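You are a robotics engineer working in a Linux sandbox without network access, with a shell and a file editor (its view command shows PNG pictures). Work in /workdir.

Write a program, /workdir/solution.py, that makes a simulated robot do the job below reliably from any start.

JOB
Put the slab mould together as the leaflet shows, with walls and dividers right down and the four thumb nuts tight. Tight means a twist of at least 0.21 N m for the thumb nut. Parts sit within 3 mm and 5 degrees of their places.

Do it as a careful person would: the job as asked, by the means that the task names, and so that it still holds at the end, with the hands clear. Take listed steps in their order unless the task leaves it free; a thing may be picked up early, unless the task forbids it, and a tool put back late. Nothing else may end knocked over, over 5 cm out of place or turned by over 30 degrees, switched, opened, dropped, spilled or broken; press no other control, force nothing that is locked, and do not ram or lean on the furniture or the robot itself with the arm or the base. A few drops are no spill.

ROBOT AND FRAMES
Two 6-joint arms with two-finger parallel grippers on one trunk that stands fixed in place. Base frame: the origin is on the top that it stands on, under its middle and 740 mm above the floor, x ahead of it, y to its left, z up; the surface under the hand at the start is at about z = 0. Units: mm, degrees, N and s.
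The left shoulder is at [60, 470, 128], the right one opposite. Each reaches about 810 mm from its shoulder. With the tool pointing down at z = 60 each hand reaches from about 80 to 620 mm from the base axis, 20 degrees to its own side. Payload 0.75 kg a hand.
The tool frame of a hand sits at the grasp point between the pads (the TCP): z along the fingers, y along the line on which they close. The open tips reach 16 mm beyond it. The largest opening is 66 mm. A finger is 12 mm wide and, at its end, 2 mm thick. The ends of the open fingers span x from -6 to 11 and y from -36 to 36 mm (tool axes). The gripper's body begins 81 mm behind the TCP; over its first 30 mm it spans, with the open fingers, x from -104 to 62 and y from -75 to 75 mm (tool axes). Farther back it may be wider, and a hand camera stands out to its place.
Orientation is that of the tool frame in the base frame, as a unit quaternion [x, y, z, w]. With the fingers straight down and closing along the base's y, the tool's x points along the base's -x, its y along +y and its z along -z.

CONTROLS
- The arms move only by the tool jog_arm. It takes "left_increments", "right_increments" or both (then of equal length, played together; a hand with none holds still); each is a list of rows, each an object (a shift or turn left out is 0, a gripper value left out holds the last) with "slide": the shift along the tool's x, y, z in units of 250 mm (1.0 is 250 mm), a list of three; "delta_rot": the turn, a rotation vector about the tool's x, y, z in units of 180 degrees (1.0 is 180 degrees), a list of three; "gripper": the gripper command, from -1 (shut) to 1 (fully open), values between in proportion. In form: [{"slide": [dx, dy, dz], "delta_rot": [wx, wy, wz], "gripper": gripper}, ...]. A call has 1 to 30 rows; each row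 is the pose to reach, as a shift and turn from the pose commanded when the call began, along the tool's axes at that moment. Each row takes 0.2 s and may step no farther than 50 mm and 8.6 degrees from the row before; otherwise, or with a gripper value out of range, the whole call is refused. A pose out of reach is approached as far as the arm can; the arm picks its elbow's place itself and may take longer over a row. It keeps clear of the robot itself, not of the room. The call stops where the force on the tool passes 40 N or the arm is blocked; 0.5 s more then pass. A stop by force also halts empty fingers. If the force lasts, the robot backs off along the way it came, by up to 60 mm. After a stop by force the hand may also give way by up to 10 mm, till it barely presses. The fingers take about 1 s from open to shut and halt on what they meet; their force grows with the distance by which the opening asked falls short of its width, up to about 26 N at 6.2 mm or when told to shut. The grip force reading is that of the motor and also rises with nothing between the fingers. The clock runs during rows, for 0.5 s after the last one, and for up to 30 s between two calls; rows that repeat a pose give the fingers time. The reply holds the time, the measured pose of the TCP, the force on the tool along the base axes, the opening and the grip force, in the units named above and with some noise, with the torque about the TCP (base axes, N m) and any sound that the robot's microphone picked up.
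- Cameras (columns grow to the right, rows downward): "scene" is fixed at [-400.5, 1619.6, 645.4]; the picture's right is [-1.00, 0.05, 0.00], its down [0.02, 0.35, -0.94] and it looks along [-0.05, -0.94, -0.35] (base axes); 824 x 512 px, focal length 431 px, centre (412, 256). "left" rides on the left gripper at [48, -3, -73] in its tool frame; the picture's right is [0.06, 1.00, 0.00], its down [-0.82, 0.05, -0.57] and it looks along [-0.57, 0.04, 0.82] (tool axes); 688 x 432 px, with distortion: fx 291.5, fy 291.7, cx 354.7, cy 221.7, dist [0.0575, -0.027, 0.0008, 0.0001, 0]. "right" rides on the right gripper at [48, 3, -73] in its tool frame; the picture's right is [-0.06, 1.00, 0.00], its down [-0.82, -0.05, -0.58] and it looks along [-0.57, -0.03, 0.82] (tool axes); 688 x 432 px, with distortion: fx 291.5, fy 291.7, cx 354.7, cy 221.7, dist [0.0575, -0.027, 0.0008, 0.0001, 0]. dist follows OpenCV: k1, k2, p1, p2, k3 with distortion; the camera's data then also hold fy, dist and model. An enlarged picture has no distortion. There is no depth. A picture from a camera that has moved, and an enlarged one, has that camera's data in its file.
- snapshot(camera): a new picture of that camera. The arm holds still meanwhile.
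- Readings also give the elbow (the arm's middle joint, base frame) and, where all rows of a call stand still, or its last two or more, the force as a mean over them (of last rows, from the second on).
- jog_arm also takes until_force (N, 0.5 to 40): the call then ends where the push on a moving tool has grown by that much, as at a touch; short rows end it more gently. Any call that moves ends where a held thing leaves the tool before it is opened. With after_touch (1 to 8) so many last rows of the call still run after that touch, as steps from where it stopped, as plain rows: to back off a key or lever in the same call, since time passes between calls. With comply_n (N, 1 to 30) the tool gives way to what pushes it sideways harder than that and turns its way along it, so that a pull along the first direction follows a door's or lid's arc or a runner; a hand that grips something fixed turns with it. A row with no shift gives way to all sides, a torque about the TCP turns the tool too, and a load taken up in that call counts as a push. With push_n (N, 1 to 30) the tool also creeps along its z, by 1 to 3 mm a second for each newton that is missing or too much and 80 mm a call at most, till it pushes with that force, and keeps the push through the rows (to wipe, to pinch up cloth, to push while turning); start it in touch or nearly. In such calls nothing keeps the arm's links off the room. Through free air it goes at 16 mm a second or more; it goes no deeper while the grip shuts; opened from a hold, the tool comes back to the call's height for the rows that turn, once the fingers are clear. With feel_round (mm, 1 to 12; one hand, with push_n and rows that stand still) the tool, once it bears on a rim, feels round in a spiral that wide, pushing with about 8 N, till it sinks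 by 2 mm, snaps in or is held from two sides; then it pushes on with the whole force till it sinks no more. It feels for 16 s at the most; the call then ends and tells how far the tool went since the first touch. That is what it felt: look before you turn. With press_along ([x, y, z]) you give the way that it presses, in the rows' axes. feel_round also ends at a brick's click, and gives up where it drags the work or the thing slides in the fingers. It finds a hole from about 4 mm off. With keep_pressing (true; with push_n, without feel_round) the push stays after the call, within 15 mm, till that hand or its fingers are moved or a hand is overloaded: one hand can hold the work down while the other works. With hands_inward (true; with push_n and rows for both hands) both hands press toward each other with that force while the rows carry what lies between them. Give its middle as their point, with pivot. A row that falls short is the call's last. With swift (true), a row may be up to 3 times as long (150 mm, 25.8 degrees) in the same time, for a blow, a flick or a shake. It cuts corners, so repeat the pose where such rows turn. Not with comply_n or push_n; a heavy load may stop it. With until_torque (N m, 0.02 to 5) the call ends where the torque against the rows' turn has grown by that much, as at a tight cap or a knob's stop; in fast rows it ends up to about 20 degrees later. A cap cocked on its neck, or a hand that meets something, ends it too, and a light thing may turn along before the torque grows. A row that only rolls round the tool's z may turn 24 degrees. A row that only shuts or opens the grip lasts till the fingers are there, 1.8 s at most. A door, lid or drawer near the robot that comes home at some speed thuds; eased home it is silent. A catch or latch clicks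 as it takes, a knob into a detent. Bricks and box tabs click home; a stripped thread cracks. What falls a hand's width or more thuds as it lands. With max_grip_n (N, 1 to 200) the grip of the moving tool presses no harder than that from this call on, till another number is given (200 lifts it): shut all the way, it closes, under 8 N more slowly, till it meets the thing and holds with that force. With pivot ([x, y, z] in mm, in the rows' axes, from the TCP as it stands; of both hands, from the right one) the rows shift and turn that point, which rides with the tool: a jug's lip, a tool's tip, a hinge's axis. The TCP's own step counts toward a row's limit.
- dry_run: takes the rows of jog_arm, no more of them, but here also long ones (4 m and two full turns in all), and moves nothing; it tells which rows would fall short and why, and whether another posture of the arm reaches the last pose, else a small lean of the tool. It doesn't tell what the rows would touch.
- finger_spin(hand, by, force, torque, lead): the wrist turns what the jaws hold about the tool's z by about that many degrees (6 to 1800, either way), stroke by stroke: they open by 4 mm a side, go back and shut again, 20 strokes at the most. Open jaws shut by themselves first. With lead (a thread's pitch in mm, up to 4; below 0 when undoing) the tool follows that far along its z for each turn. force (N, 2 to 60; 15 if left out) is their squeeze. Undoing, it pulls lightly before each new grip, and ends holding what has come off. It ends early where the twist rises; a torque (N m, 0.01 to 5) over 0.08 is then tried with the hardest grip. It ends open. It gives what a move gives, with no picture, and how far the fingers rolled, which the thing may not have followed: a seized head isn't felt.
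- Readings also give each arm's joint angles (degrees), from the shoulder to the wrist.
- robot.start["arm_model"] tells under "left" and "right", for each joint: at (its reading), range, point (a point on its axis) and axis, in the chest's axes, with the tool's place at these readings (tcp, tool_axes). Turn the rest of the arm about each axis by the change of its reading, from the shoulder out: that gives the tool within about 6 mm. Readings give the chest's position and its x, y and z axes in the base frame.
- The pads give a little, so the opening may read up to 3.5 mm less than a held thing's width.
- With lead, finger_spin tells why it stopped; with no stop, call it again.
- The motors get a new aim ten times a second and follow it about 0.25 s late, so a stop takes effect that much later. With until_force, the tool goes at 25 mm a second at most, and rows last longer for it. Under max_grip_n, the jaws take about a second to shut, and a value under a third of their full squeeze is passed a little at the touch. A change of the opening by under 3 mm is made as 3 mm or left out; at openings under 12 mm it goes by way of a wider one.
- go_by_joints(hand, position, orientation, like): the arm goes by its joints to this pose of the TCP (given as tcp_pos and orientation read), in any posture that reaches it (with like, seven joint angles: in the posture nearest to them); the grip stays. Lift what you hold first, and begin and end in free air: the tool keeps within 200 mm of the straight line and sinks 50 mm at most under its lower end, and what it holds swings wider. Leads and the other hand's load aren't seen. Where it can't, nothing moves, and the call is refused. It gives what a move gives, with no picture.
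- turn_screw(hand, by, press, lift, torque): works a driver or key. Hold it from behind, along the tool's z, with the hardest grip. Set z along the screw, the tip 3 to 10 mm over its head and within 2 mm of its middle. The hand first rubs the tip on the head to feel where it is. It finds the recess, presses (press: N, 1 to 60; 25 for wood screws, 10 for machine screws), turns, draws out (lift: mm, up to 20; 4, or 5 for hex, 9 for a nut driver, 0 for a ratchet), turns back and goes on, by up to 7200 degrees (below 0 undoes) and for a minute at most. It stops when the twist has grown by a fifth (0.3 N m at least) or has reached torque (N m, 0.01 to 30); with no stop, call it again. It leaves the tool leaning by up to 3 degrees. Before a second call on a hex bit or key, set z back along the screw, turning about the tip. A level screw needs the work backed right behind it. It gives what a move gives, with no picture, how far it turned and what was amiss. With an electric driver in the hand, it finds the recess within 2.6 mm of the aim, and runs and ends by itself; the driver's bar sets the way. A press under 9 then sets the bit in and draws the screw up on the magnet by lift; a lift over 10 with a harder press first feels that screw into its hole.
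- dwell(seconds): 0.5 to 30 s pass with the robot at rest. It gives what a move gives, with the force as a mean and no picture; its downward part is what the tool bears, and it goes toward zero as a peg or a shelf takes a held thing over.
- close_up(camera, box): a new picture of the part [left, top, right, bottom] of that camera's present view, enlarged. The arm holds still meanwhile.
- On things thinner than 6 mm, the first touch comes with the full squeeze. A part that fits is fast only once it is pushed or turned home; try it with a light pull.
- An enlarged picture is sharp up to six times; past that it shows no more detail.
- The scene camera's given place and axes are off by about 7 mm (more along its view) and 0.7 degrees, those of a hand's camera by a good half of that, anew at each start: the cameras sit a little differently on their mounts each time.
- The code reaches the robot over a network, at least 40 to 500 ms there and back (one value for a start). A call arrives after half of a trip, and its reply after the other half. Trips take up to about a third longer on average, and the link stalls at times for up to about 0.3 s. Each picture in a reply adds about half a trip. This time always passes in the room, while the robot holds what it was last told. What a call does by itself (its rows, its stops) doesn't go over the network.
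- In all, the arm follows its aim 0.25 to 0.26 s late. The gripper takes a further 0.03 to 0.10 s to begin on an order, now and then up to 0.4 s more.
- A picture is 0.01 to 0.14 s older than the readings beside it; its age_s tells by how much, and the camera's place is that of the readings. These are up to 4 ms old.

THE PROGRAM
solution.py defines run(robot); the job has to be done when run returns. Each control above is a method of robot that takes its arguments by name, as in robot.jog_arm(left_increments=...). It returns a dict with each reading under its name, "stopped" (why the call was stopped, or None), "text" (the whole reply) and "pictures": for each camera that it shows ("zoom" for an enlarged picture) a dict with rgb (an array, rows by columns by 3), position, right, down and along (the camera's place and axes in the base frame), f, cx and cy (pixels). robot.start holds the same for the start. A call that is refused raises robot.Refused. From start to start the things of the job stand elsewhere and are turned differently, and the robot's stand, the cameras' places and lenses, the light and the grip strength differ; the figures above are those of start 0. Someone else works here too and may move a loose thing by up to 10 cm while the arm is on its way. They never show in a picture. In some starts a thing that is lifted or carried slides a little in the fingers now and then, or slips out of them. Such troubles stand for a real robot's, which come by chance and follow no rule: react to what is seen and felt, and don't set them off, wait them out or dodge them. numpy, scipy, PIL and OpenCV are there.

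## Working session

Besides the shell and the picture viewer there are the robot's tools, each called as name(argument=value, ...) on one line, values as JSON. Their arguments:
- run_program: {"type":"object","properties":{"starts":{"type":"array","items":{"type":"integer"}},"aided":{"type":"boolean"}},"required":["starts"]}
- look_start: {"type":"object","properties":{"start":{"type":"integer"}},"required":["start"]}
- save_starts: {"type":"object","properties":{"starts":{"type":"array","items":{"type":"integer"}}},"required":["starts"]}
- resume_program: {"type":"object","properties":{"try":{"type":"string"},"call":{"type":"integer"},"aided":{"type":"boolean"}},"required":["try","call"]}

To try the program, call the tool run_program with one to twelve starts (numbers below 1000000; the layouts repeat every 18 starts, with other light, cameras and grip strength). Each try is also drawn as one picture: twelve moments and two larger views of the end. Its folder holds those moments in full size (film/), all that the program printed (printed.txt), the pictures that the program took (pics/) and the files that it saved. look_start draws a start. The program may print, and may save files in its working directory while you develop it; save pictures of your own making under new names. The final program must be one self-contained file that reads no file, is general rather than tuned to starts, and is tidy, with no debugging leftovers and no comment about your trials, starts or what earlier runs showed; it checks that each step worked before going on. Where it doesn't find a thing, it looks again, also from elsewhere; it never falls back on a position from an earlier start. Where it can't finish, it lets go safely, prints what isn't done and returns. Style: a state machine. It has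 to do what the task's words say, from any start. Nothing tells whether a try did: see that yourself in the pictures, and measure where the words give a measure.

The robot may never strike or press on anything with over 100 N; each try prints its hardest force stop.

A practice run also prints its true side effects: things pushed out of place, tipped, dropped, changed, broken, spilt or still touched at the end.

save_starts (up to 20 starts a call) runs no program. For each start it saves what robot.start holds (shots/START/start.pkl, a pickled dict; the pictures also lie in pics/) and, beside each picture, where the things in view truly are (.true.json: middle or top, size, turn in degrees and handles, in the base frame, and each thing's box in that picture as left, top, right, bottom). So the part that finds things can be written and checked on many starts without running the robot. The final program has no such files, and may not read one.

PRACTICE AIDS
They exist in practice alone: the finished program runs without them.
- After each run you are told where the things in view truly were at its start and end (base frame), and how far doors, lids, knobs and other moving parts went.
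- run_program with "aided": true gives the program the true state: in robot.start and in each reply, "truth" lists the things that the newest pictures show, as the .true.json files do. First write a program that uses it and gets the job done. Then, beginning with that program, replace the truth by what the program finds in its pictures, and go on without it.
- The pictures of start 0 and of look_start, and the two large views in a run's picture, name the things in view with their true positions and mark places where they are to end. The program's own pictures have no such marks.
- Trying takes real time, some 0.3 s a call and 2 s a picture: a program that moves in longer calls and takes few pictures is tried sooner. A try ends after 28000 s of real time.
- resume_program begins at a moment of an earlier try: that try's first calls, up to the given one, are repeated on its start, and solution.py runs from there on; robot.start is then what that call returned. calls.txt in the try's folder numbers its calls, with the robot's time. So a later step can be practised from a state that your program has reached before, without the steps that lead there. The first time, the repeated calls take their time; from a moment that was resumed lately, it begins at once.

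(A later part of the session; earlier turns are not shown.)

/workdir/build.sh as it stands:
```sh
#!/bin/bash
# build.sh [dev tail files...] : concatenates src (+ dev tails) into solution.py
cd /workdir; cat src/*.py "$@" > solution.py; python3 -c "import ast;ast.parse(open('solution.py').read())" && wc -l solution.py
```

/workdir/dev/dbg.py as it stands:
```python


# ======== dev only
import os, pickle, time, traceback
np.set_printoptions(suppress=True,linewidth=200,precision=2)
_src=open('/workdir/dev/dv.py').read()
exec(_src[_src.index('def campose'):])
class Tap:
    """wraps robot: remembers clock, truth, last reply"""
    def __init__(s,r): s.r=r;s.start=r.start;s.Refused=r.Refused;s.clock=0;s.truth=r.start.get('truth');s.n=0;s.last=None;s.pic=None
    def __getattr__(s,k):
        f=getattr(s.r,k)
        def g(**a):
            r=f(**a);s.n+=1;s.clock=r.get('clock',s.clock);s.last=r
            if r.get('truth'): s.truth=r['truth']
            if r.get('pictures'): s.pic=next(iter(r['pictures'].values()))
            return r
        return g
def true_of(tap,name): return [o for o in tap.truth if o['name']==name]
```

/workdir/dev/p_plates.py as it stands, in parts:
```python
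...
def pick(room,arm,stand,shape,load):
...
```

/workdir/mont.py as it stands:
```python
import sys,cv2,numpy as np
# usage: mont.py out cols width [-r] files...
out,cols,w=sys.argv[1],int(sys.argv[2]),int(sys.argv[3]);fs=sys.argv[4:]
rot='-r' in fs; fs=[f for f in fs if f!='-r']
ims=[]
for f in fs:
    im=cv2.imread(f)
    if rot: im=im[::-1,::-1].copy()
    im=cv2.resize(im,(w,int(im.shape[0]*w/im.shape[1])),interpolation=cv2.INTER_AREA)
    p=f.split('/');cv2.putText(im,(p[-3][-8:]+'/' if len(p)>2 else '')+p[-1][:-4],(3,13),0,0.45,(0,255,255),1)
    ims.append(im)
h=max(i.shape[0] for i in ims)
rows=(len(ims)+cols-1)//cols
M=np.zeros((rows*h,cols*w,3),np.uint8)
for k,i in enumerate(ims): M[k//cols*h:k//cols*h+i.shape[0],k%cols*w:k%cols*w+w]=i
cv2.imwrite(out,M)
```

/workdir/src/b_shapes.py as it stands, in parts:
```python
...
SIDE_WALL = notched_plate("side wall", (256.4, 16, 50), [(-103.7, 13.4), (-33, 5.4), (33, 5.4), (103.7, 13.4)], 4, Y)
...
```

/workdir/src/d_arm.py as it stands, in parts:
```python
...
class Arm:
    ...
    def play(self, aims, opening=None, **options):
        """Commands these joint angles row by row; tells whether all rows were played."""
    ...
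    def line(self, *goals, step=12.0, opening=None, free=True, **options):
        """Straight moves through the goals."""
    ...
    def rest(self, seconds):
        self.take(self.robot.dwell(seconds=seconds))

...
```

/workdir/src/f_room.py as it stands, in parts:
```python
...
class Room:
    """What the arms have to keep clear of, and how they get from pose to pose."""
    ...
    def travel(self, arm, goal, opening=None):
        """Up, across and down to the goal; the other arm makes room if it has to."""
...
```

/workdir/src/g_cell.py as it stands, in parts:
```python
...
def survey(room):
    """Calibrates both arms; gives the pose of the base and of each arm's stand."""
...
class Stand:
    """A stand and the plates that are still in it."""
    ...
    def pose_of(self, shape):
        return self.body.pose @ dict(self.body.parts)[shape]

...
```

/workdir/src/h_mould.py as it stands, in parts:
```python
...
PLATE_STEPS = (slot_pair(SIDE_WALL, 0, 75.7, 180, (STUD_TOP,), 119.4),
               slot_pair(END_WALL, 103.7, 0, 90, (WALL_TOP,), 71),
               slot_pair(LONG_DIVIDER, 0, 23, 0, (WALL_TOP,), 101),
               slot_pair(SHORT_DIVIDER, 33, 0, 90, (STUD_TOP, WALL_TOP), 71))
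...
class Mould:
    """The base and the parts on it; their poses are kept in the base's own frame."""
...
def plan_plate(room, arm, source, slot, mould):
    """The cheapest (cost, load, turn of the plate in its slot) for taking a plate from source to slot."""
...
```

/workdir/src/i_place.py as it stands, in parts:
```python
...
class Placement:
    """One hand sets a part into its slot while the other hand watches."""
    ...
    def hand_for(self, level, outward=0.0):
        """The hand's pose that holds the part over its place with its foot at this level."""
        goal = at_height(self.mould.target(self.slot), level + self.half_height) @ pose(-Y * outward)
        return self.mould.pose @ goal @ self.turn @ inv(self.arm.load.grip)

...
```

run_program(starts=[0,13], aided=true)

```text
start 0: the program crashed; ended at 320 s after 156 calls; force stops 0; side effects: slab end1 is still touched; picture: runs/010_start0/film.png
truly, at the start (base frame, mm): mould base middle [304.0, 51.0, 41.0], turned 166.0 degrees; side wall middle [331.0, 419.0, 37.0], turned 174.0 degrees; end wall middle [326.0, 368.0, 37.0], turned 174.0 degrees; long divider middle [321.0, 324.0, 43.0], turned 174.0 degrees; short divider middle [317.0, 285.0, 43.0], turned 174.0 degrees; side wall middle [330.0, -262.0, 37.0], turned 0.0 degrees; end wall middle [330.0, -211.0, 37.0], turned 0.0 degrees; long divider middle [330.0, -167.0, 43.0], turned 0.0 degrees; short divider middle [330.0, -127.0, 43.0], turned 0.0 degrees; thumb nut middle [226.0, 464.0, 9.0], turned 49.0 degrees; thumb nut middle [296.0, -316.0, 21.0], turned 90.0 degrees; thumb nut middle [413.0, 456.0, 14.0], turned 82.0 degrees; thumb nut middle [360.0, -330.0, 21.0], turned -160.0 degrees; plate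 stand middle [330.0, -218.0, 13.0], turned -90.0 degrees; plate stand middle [326.0, 375.0, 13.0], turned -96.0 degrees; slab mould leaflet middle [594.0, 16.0, 133.0], turned -88.0 degrees
truly, at the end (base frame, mm): mould base middle [304.0, 51.0, 41.0], turned 166.0 degrees; side wall middle [323.0, 125.0, 45.0], turned 166.0 degrees; end wall middle [405.0, 27.0, 45.0], turned 76.0 degrees; long divider middle [321.0, 324.0, 43.0], turned 174.0 degrees; short divider middle [317.0, 285.0, 43.0], turned 174.0 degrees; side wall middle [287.0, -22.0, 45.0], turned -14.0 degrees; end wall middle [278.0, -352.0, 206.0], turned -150.0 degrees; long divider middle [330.0, -167.0, 43.0], turned 0.0 degrees; short divider middle [330.0, -127.0, 43.0], turned 0.0 degrees; thumb nut middle [226.0, 464.0, 9.0], turned 49.0 degrees; thumb nut middle [296.0, -316.0, 21.0], turned 90.0 degrees; thumb nut middle [413.0, 456.0, 14.0], turned 82.0 degrees; face cloth middle [311.0, -507.0, 20.0], its own corners [[331.0, -434.0, 5.0], [255.0, -496.0, 3.0], [289.0, -651.0, 3.0], [408.0, -446.0, 5.0]], 35% lying open; plate stand middle [330.0, -218.0, 13.0], turned -90.0 degrees; plate stand middle [326.0, 375.0, 13.0], turned -96.0 degrees
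0 -0.3 -0.6 -0.3 -0.9
  90 obs2 s0.96 -1.4 0.8 87.0 | -1.4 1.3 87.8 Fz -1 su 0.4 -0.6 0.6 -0.4 0.7
  steer 2.70 in 8
  109 obs1 s0.98 -0.8 0.7 74.9 | -0.8 0.7 73.3 Fz -1 su -0.7 0.5 -0.0 2.1 -1.3
  112 obs1 s0.97 -0.5 0.3 20.7 | -0.5 0.9 20.4 Fz 14 su -0.4 -0.9 -0.4 0.4 -0.5
  down True
  121 obs2 s0.95 -0.3 -0.3 20.2 | -0.3 0.0 20.2 Fz -5 su 0.2 -0.5 -0.9 -0.5 -0.2
right side wall cost 0.0 t 120.9 call 60
  grip [-0.38  0.33  1.2 ] w 15.4
  145 obs1 s0.98 1.1 -1.3 99.4 | 1.1 -1.6 100.3 Fz -6 su 0.3 0.3 -1.3 -0.2 -1.5
  155 obs2 s0.97 -0.5 -0.8 89.9 | -0.5 2.0 90.1 Fz -3 su -0.2 -1.3 0.7 -0.2 0.5
  steer 1.89 in 8
  175 obs1 s0.96 0.2 -1.5 75.3 | 0.2 -0.9 75.3 Fz 0 su 0.0 -0.1 0.6 -0.1 0.0
  178 obs1 s0.96 -0.5 -0.0 21.4 | -0.5 0.4 21.9 Fz 3 su -0.1 0.2 -0.0 -0.5 -0.3
  185 obs1 s0.90 -0.8 0.8 20.4 | -0.8 0.4 20.3 Fz 4 su -0.0 0.5 0.1 0.0 0.9
  down True
  193 obs2 s0.95 -0.6 0.4 19.9 | -0.6 0.4 20.0 Fz -5 su 0.2 -0.4 0.0 -0.5 -0.3
left end wall cost 0.8 t 193.0 call 99
  grip [ 0.05 -0.32  1.2 ] w 11.2
  222 obs1 s0.94 2.0 -2.0 94.4 | 1.9 -1.3 97.1 Fz -8 su 0.6 0.0 0.2 -0.6 0.1
  234 obs2 s0.91 -1.0 -2.3 74.6 | -1.0 -0.2 74.6 Fz -0 su -0.6 -2.1 -0.1 0.8 0.9
  steer 0.44 in 6
  250 obs1 s0.94 0.7 -0.4 68.6 | 0.7 0.2 68.3 Fz 4 su 0.1 -0.3 0.3 -0.1 0.2
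  255 obs1 s0.94 0.7 -1.9 62.6 | 0.7 -0.5 62.4 Fz 2 su -0.2 -0.2 0.2 -0.4 -0.7
  259 obs1 s0.92 0.4 -0.9 24.2 | 0.4 0.2 23.9 Fz 1 su 0.2 -0.0 0.1 0.1 0.1
  265 obs1 s0.84 0.6 -2.3 18.8 | 0.6 0.2 20.1 Fz 2 su 0.5 0.3 0.8 -0.3 1.7
  down True
  277 obs2 s0.88 0.4 -0.7 19.3 | 0.4 -0.1 19.6 Fz -4 su -0.2 1.6 -0.3 0.5 -0.5
right end wall cost 0.5 t 277.1 call 137
  grip [0.65 0.45 0.96] w 11.2
  302 obs1 s0.95 0.5 -0.8 98.5 | 0.5 -0.5 99.1 Fz -6 su 1.4 -1.0 -0.6 -2.2 -2.0
Traceback (most recent call last):
  File "solution.py", line 1563, in run
    if P.enter(level):break
       ~~~~~~~^^^^^^^
  File "solution.py", line 1469, in enter
    self.observe(2)
    ~~~~~~~~~~~~^^^
  File "solution.py", line 1524, in _observe
    self.expect();pre=self.miss();m=_obs(self,count)
                                    ~~~~^^^^^^^^^^^^
  File "solution.py", line 1442, in observe
    raise Lost(f"the {self.slot.shape.name} is not seen where it should be")
<run_path>.Lost: the end wall is not seen where it should be

start 13: the program crashed; ended at 211 s after 116 calls; force stops 0; side effects: none; picture: runs/010_start13/film.png
truly, at the start (base frame, mm): mould base middle [308.0, 13.0, 41.0], turned -94.0 degrees; side wall middle [327.0, 342.0, 37.0], turned 176.0 degrees; end wall middle [323.0, 291.0, 37.0], turned 176.0 degrees; long divider middle [320.0, 247.0, 43.0], turned 176.0 degrees; short divider middle [317.0, 208.0, 43.0], turned 176.0 degrees; side wall middle [334.0, -317.0, 37.0], turned -1.0 degrees; end wall middle [335.0, -266.0, 37.0], turned -1.0 degrees; long divider middle [336.0, -222.0, 43.0], turned -1.0 degrees; short divider middle [336.0, -182.0, 43.0], turned -1.0 degrees; thumb nut middle [300.0, 442.0, 14.0], turned -179.0 degrees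; thumb nut middle [223.0, -368.0, 9.0], turned 164.0 degrees; thumb nut middle [365.0, 394.0, 21.0], turned 86.0 degrees; thumb nut middle [368.0, -371.0, 21.0], turned 89.0 degrees; plate stand middle [335.0, -273.0, 13.0], turned -91.0 degrees; plate stand middle [324.0, 298.0, 13.0], turned -94.0 degrees; slab mould leaflet middle [575.0, 21.0, 133.0], turned -83.0 degrees
truly, at the end (base frame, mm): mould base middle [308.0, 12.0, 41.0], turned -94.0 degrees; side wall middle [383.0, 7.0, 45.0], turned 86.0 degrees; end wall middle [324.0, 291.0, 37.0], turned 176.0 degrees; long divider middle [320.0, 247.0, 43.0], turned 176.0 degrees; short divider middle [317.0, 207.0, 43.0], turned 176.0 degrees; side wall middle [232.0, 17.0, 45.0], turned -94.0 degrees; end wall middle [335.0, -266.0, 37.0], turned -1.0 degrees; long divider middle [336.0, -222.0, 43.0], turned -1.0 degrees; short divider middle [336.0, -182.0, 43.0], turned -1.0 degrees; thumb nut middle [300.0, 442.0, 14.0], turned -179.0 degrees; thumb nut middle [223.0, -368.0, 9.0], turned 164.0 degrees; thumb nut middle [365.0, 393.0, 21.0], turned 86.0 degrees; thumb nut middle [368.0, -371.0, 21.0], turned 89.0 degrees; slab mould leaflet middle [575.0, 21.0, 133.0], turned -83.0 degrees; plate stand middle [324.0, 298.0, 13.0], turned -94.0 degrees; plate stand middle [335.0, -273.0, 13.0], turned -91.0 degrees
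left side wall cost 0.5 t 51.7 call 26
  grip [-1.4  -0.38  0.38] w 15.5
  78 obs1 s0.95 2.1 -1.0 97.2 | 2.1 -1.7 100.3 Fz -4 su 0.0 -0.6 -2.6 -1.1 -1.2
  89 obs2 s0.94 0.9 -0.5 81.2 | 0.9 -0.2 82.9 Fz -0 su 0.4 0.3 1.0 -0.5 0.0
  steer 1.03 in 8
  105 obs1 s0.92 1.1 0.1 73.2 | 1.1 0.1 73.9 Fz 3 su 0.1 0.3 0.4 -1.2 -1.5
  108 obs1 s0.84 -0.2 -0.6 19.6 | -0.2 -0.2 20.2 Fz 11 su -0.9 0.5 0.2 1.6 1.3
  down True
  118 obs2 s0.93 -0.3 -0.4 19.5 | -0.3 -0.3 19.7 Fz -4 su -0.1 0.3 -0.1 -0.1 -0.5
right side wall cost 0.0 t 118.0 call 63
  grip [-0.37  1.07  0.34] w 15.5
  139 obs1 s0.95 -1.5 2.0 89.6 | -1.5 3.1 93.5 Fz -8 su -0.8 2.4 2.3 -6.3 -5.6
  150 obs2 s0.92 1.8 0.1 86.9 | 1.8 1.4 86.0 Fz 0 su 0.8 -0.1 -0.0 0.3 0.5
  steer 1.85 in 8
  167 obs1 s0.92 0.9 0.3 78.2 | 0.9 -0.4 79.4 Fz -0 su 0.2 -0.2 -0.6 0.1 0.7
  171 obs1 s0.92 -0.4 0.6 19.7 | -0.4 -0.9 21.4 Fz 4 su 0.3 0.3 -0.7 -3.4 -2.2
  176 obs1 s0.84 0.7 -0.2 18.1 | 0.7 -1.4 19.4 Fz -6 su -1.9 0.1 -0.4 1.4 -0.0
  down True
  188 obs2 s0.93 0.9 -1.7 18.8 | 0.9 -1.8 19.2 Fz -4 su 0.1 -1.5 -0.4 0.7 -0.2
left end wall cost 0.0 t 187.9 call 103
  grip [-1.16 -1.    0.07] w 11.2
left hand stopped: stopped in row 5 (left hand): the held thing left the tool; the commanded pose is now the measured one
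Traceback (most recent call last):
  File "solution.py", line 1560, in run
    P=Placement(room,M,arm,slot,turn);P.bring()
                                      ~~~~~~~^^
  File "solution.py", line 1453, in bring
    self.observe(1)
    ~~~~~~~~~~~~^^^
  File "solution.py", line 1524, in _observe
    self.expect();pre=self.miss();m=_obs(self,count)
                                    ~~~~^^^^^^^^^^^^
  File "solution.py", line 1442, in observe
    raise Lost(f"the {self.slot.shape.name} is not seen where it should be")
<run_path>.Lost: the end wall is not seen where it should be
```

```bash
cd /workdir
sed -n '/^def pick/,/^def run/p' dev/p_plates.py | head -n -1 > dev/p_step.py; cat >> dev/p_step.py <<'E'
def run(robot):
    global TAP
    TAP=robot=Tap(robot);room=Room(robot)
    base,stands,S=survey(room);stands={a:Stand(T) for a,T in stands.items()};M=Mould(base)
    pair=PLATE_STEPS[0];sh=SIDE_WALL;L=[];rng=np.random.default_rng(1)
    for arm in room.arms:
        slot=min(pair,key=lambda sl:plan_plate(room,arm,stands[arm].pose_of(sh),sl,M)[0])
        cost,load,turn=plan_plate(room,arm,stands[arm].pose_of(sh),slot,M)
        pick(room,arm,stands[arm],sh,load)
        P=Placement(room,M,arm,slot,turn);room.travel(arm,P.hand_for(125));arm.line(P.hand_for(110),step=4);arm.rest(1)
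        a0=arm.aim.copy()
        for name,prof in (('step',(1,1,0,0)),('ramp',(1,1,.5,0,0)),('slow',(1,1,.75,.5,.25,0,0)),('big',(2,2,1.5,1,.5,0,0)),('dither',(1,1,-.7,-.7,.5,.5,-.35,-.35,.2,.2,-.1,-.1,0))):
            for k in range(6):
                a=a0.copy();d=rng.uniform(-.3,.3,6)*(1,0,0,0,1,1);a+=d
                arm.play([a-p*np.array([.5,0,0,0,1,.9]) for p in prof]);q1=arm.q.copy();arm.rest(.5)
                L.append((arm.side,name,a-q1,a-arm.q))
        room.travel(arm,arm.park)
    pickle.dump(L,open('step.pkl','wb'))
E
./build.sh dev/dbg.py dev/p_step.py
```

```text
1547 solution.py
```

run_program(starts=[0,9], aided=true)

```text
start 0: the program ran to its end; ended at 334 s after 172 calls; force stops 0; side effects: slab side0 is still touched; slab side1 is still touched; picture: runs/011_start0/film.png
truly, at the start (base frame, mm): mould base middle [304.0, 51.0, 41.0], turned 166.0 degrees; side wall middle [331.0, 419.0, 37.0], turned 174.0 degrees; end wall middle [326.0, 368.0, 37.0], turned 174.0 degrees; long divider middle [321.0, 324.0, 43.0], turned 174.0 degrees; short divider middle [317.0, 285.0, 43.0], turned 174.0 degrees; side wall middle [330.0, -262.0, 37.0], turned 0.0 degrees; end wall middle [330.0, -211.0, 37.0], turned 0.0 degrees; long divider middle [330.0, -167.0, 43.0], turned 0.0 degrees; short divider middle [330.0, -127.0, 43.0], turned 0.0 degrees; thumb nut middle [226.0, 464.0, 9.0], turned 49.0 degrees; thumb nut middle [296.0, -316.0, 21.0], turned 90.0 degrees; thumb nut middle [413.0, 456.0, 14.0], turned 82.0 degrees; thumb nut middle [360.0, -330.0, 21.0], turned -160.0 degrees; plate stand middle [330.0, -218.0, 13.0], turned -90.0 degrees; plate stand middle [326.0, 375.0, 13.0], turned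 -96.0 degrees; slab mould leaflet middle [594.0, 16.0, 133.0], turned -88.0 degrees
truly, at the end (base frame, mm): mould base middle [304.0, 51.0, 41.0], turned 166.0 degrees; side wall middle [282.0, 353.0, 209.0], turned 150.0 degrees; end wall middle [326.0, 368.0, 37.0], turned 174.0 degrees; long divider middle [321.0, 324.0, 43.0], turned 174.0 degrees; short divider middle [317.0, 285.0, 43.0], turned 174.0 degrees; side wall middle [285.0, -350.0, 205.0], turned 29.0 degrees; end wall middle [330.0, -211.0, 37.0], turned 0.0 degrees; long divider middle [330.0, -167.0, 43.0], turned 0.0 degrees; short divider middle [330.0, -127.0, 43.0], turned 0.0 degrees; thumb nut middle [226.0, 464.0, 9.0], turned 49.0 degrees; thumb nut middle [296.0, -316.0, 21.0], turned 90.0 degrees; thumb nut middle [413.0, 456.0, 14.0], turned 82.0 degrees; plate stand middle [326.0, 375.0, 13.0], turned -96.0 degrees; face cloth middle [311.0, -507.0, 20.0], its own corners [[331.0, -434.0, 5.0], [255.0, -496.0, 3.0], [289.0, -651.0, 3.0], [408.0, -446.0, 5.0]], 35% lying open; plate stand middle [330.0, -218.0, 13.0], turned -90.0 degrees
  grip [ 1.97 -0.65 -0.45] w 15.4
  grip [-0.99  1.18  0.79] w 15.7

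start 9: the program ran to its end; ended at 286 s after 172 calls; force stops 0; side effects: slab side0 is still touched; slab side1 is still touched; picture: runs/011_start9/film.png
truly, at the start (base frame, mm): mould base middle [292.0, -19.0, 41.0], turned -1.0 degrees; side wall middle [320.0, 352.0, 37.0], turned 178.0 degrees; end wall middle [318.0, 301.0, 37.0], turned 178.0 degrees; long divider middle [316.0, 257.0, 43.0], turned 178.0 degrees; short divider middle [315.0, 218.0, 43.0], turned 178.0 degrees; side wall middle [325.0, -299.0, 37.0], turned -4.0 degrees; end wall middle [328.0, -249.0, 37.0], turned -4.0 degrees; long divider middle [331.0, -205.0, 43.0], turned -4.0 degrees; short divider middle [334.0, -165.0, 43.0], turned -4.0 degrees; thumb nut middle [279.0, 397.0, 21.0], turned -33.0 degrees; thumb nut middle [287.0, -351.0, 21.0], turned 86.0 degrees; thumb nut middle [439.0, 434.0, 9.0], turned 168.0 degrees; thumb nut middle [364.0, -348.0, 21.0], turned -2.0 degrees; plate stand middle [328.0, -256.0, 13.0], turned -94.0 degrees; plate stand middle [318.0, 308.0, 13.0], turned -92.0 degrees; slab mould leaflet middle [588.0, -7.0, 133.0], turned -90.0 degrees
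truly, at the end (base frame, mm): mould base middle [292.0, -19.0, 41.0], turned -1.0 degrees; side wall middle [289.0, 355.0, 209.0], turned 150.0 degrees; end wall middle [318.0, 301.0, 37.0], turned 178.0 degrees; long divider middle [316.0, 257.0, 43.0], turned 178.0 degrees; short divider middle [315.0, 217.0, 43.0], turned 178.0 degrees; side wall middle [291.0, -350.0, 208.0], turned 30.0 degrees; end wall middle [328.0, -249.0, 37.0], turned -4.0 degrees; long divider middle [331.0, -205.0, 43.0], turned -4.0 degrees; short divider middle [334.0, -165.0, 43.0], turned -4.0 degrees; thumb nut middle [279.0, 397.0, 21.0], turned -33.0 degrees; thumb nut middle [439.0, 434.0, 9.0], turned 168.0 degrees; thumb nut middle [364.0, -348.0, 21.0], turned -2.0 degrees; plate stand middle [318.0, 308.0, 13.0], turned -92.0 degrees; plate stand middle [328.0, -256.0, 13.0], turned -94.0 degrees; face cloth middle [311.0, -557.0, 20.0], its own corners [[330.0, -484.0, 5.0], [255.0, -546.0, 3.0], [289.0, -701.0, 3.0], [407.0, -496.0, 5.0]], 35% lying open
  grip [-0.07  0.23  0.2 ] w 15.4
  grip [-0.38  0.24  0.69] w 15.4
```

```bash
cd /workdir; cat > dev/t1.py <<'E'
import pickle,numpy as np,glob
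f=lambda v:' '.join('%5.2f'%x for x in v)
for p in sorted(glob.glob('runs/011*/step.pkl')):
    L=pickle.load(open(p,'rb'));print(p)
    for side in('left','right'):
        for n in('step','ramp','slow','big','dither'):
            A=np.array([e[2] for e in L if e[:2]==(side,n)]);B=np.array([e[3] for e in L if e[:2]==(side,n)])
            print(side[0],n.ljust(6),'mean',f(A.mean(0)),' sd',f(A.std(0)),' later',f(np.sqrt(((A-B)**2).mean(0))))
E
python3 dev/t1.py
```

```text
runs/011_start0/step.pkl
l step   mean -0.02 -1.14  0.04  0.52  0.31 -0.05  sd  0.09  0.13  0.08  0.09  0.18  0.15  later  0.02  0.04  0.05  0.04  0.06  0.07
l ramp   mean -0.07 -0.79 -0.05  0.48  0.30 -0.24  sd  0.08  0.11  0.09  0.07  0.11  0.11  later  0.02  0.03  0.04  0.03  0.12  0.16
l slow   mean -0.04 -0.60 -0.06  0.45  0.27 -0.09  sd  0.09  0.05  0.04  0.05  0.16  0.12  later  0.01  0.03  0.04  0.00  0.02  0.05
l big    mean -0.02 -0.46 -0.21  0.46  0.33 -0.11  sd  0.06  0.06  0.08  0.07  0.15  0.11  later  0.01  0.03  0.04  0.00  0.07  0.01
l dither mean -0.22 -0.37 -0.14  0.47  0.00 -0.36  sd  0.05  0.04  0.06  0.03  0.11  0.11  later  0.00  0.01  0.03  0.00  0.02  0.00
r step   mean  0.09 -0.88 -0.11  0.22  0.22  0.02  sd  0.08  0.10  0.20  0.09  0.28  0.10  later  0.04  0.02  0.03  0.09  0.08  0.03
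r ramp   mean  0.16 -0.62 -0.02  0.15  0.12  0.11  sd  0.05  0.11  0.07  0.09  0.19  0.10  later  0.03  0.03  0.06  0.08  0.15  0.03
r slow   mean  0.19 -0.49 -0.02  0.09 -0.01  0.26  sd  0.09  0.07  0.13  0.07  0.18  0.16  later  0.01  0.03  0.05  0.00  0.03  0.01
r big    mean  0.14 -0.37 -0.14  0.19  0.08  0.15  sd  0.13  0.05  0.12  0.08  0.08  0.19  later  0.01  0.02  0.03  0.00  0.03  0.05
r dither mean -0.04 -0.30 -0.05  0.14 -0.07 -0.09  sd  0.07  0.05  0.16  0.04  0.10  0.14  later  0.01  0.04  0.07  0.02  0.07  0.01
runs/011_start9/step.pkl
l step   mean  0.01 -1.19  0.16  0.20 -0.01  0.09  sd  0.05  0.11  0.08  0.02  0.07  0.18  later  0.02  0.04  0.03  0.04  0.03  0.02
l ramp   mean  0.05 -0.83 -0.07  0.17  0.21  0.18  sd  0.07  0.08  0.16  0.04  0.22  0.13  later  0.01  0.03  0.06  0.02  0.15  0.05
l slow   mean  0.06 -0.62 -0.07  0.23  0.02  0.27  sd  0.06  0.06  0.05  0.09  0.14  0.16  later  0.01  0.02  0.02  0.00  0.02  0.01
l big    mean -0.00 -0.49 -0.09  0.23  0.04  0.18  sd  0.08  0.06  0.09  0.08  0.15  0.16  later  0.02  0.04  0.06  0.03  0.08  0.02
l dither mean -0.10 -0.33 -0.22  0.27 -0.05 -0.06  sd  0.04  0.04  0.11  0.04  0.19  0.15  later  0.00  0.02  0.02  0.00  0.01  0.00
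r step   mean  0.18  0.16 -0.15  0.20  0.13  0.18  sd  0.04  0.10  0.09  0.06  0.20  0.13  later  0.03  0.04  0.05  0.05  0.07  0.04
r ramp   mean  0.22  0.01 -0.07  0.14  0.09  0.19  sd  0.07  0.04  0.04  0.07  0.21  0.13  later  0.02  0.04  0.05  0.03  0.06  0.03
r slow   mean  0.12 -0.10 -0.06  0.13  0.07  0.17  sd  0.04  0.05  0.05  0.11  0.19  0.17  later  0.02  0.03  0.05  0.05  0.06  0.07
r big    mean  0.19 -0.20 -0.04  0.13  0.10  0.23  sd  0.06  0.04  0.09  0.06  0.14  0.16  later  0.02  0.01  0.03  0.04  0.02  0.02
r dither mean -0.03 -0.24  0.04  0.12 -0.17 -0.09  sd  0.06  0.02  0.08  0.04  0.24  0.10  later  0.02  0.02  0.04  0.05  0.05  0.03
```

```bash
cd /workdir/runs; ls 010_start0/o* 010_start13/o* | sed 's/.*start//' | tr '\n' ' '; python3 ../mont.py ../v/a.png 3 620 010_start13/o*_188.jpg 010_start13/o*_150.jpg 010_start0/o*_234.jpg 010_start0/o*_277.jpg 010_start0/o*_302.jpg
```

```text
0/o001_84.jpg 0/o002_90.jpg 0/o003_90.jpg 0/o004_109.jpg 0/o005_112.jpg 0/o006_121.jpg 0/o007_121.jpg 0/o008_145.jpg 0/o009_155.jpg 0/o010_155.jpg 0/o011_175.jpg 0/o012_178.jpg 0/o013_185.jpg 0/o014_193.jpg 0/o015_193.jpg 0/o016_222.jpg 0/o017_234.jpg 0/o018_234.jpg 0/o019_250.jpg 0/o020_255.jpg 0/o021_259.jpg 0/o022_265.jpg 0/o023_277.jpg 0/o024_277.jpg 0/o025_302.jpg 0/o026_320.jpg 0/o027_320.jpg 13/o001_78.jpg 13/o002_89.jpg 13/o003_89.jpg 13/o004_105.jpg 13/o005_108.jpg 13/o006_118.jpg 13/o007_118.jpg 13/o008_139.jpg 13/o009_150.jpg 13/o010_150.jpg 13/o011_167.jpg 13/o012_171.jpg 13/o013_176.jpg 13/o014_188.jpg 13/o015_188.jpg 13/o016_210.jpg 
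```

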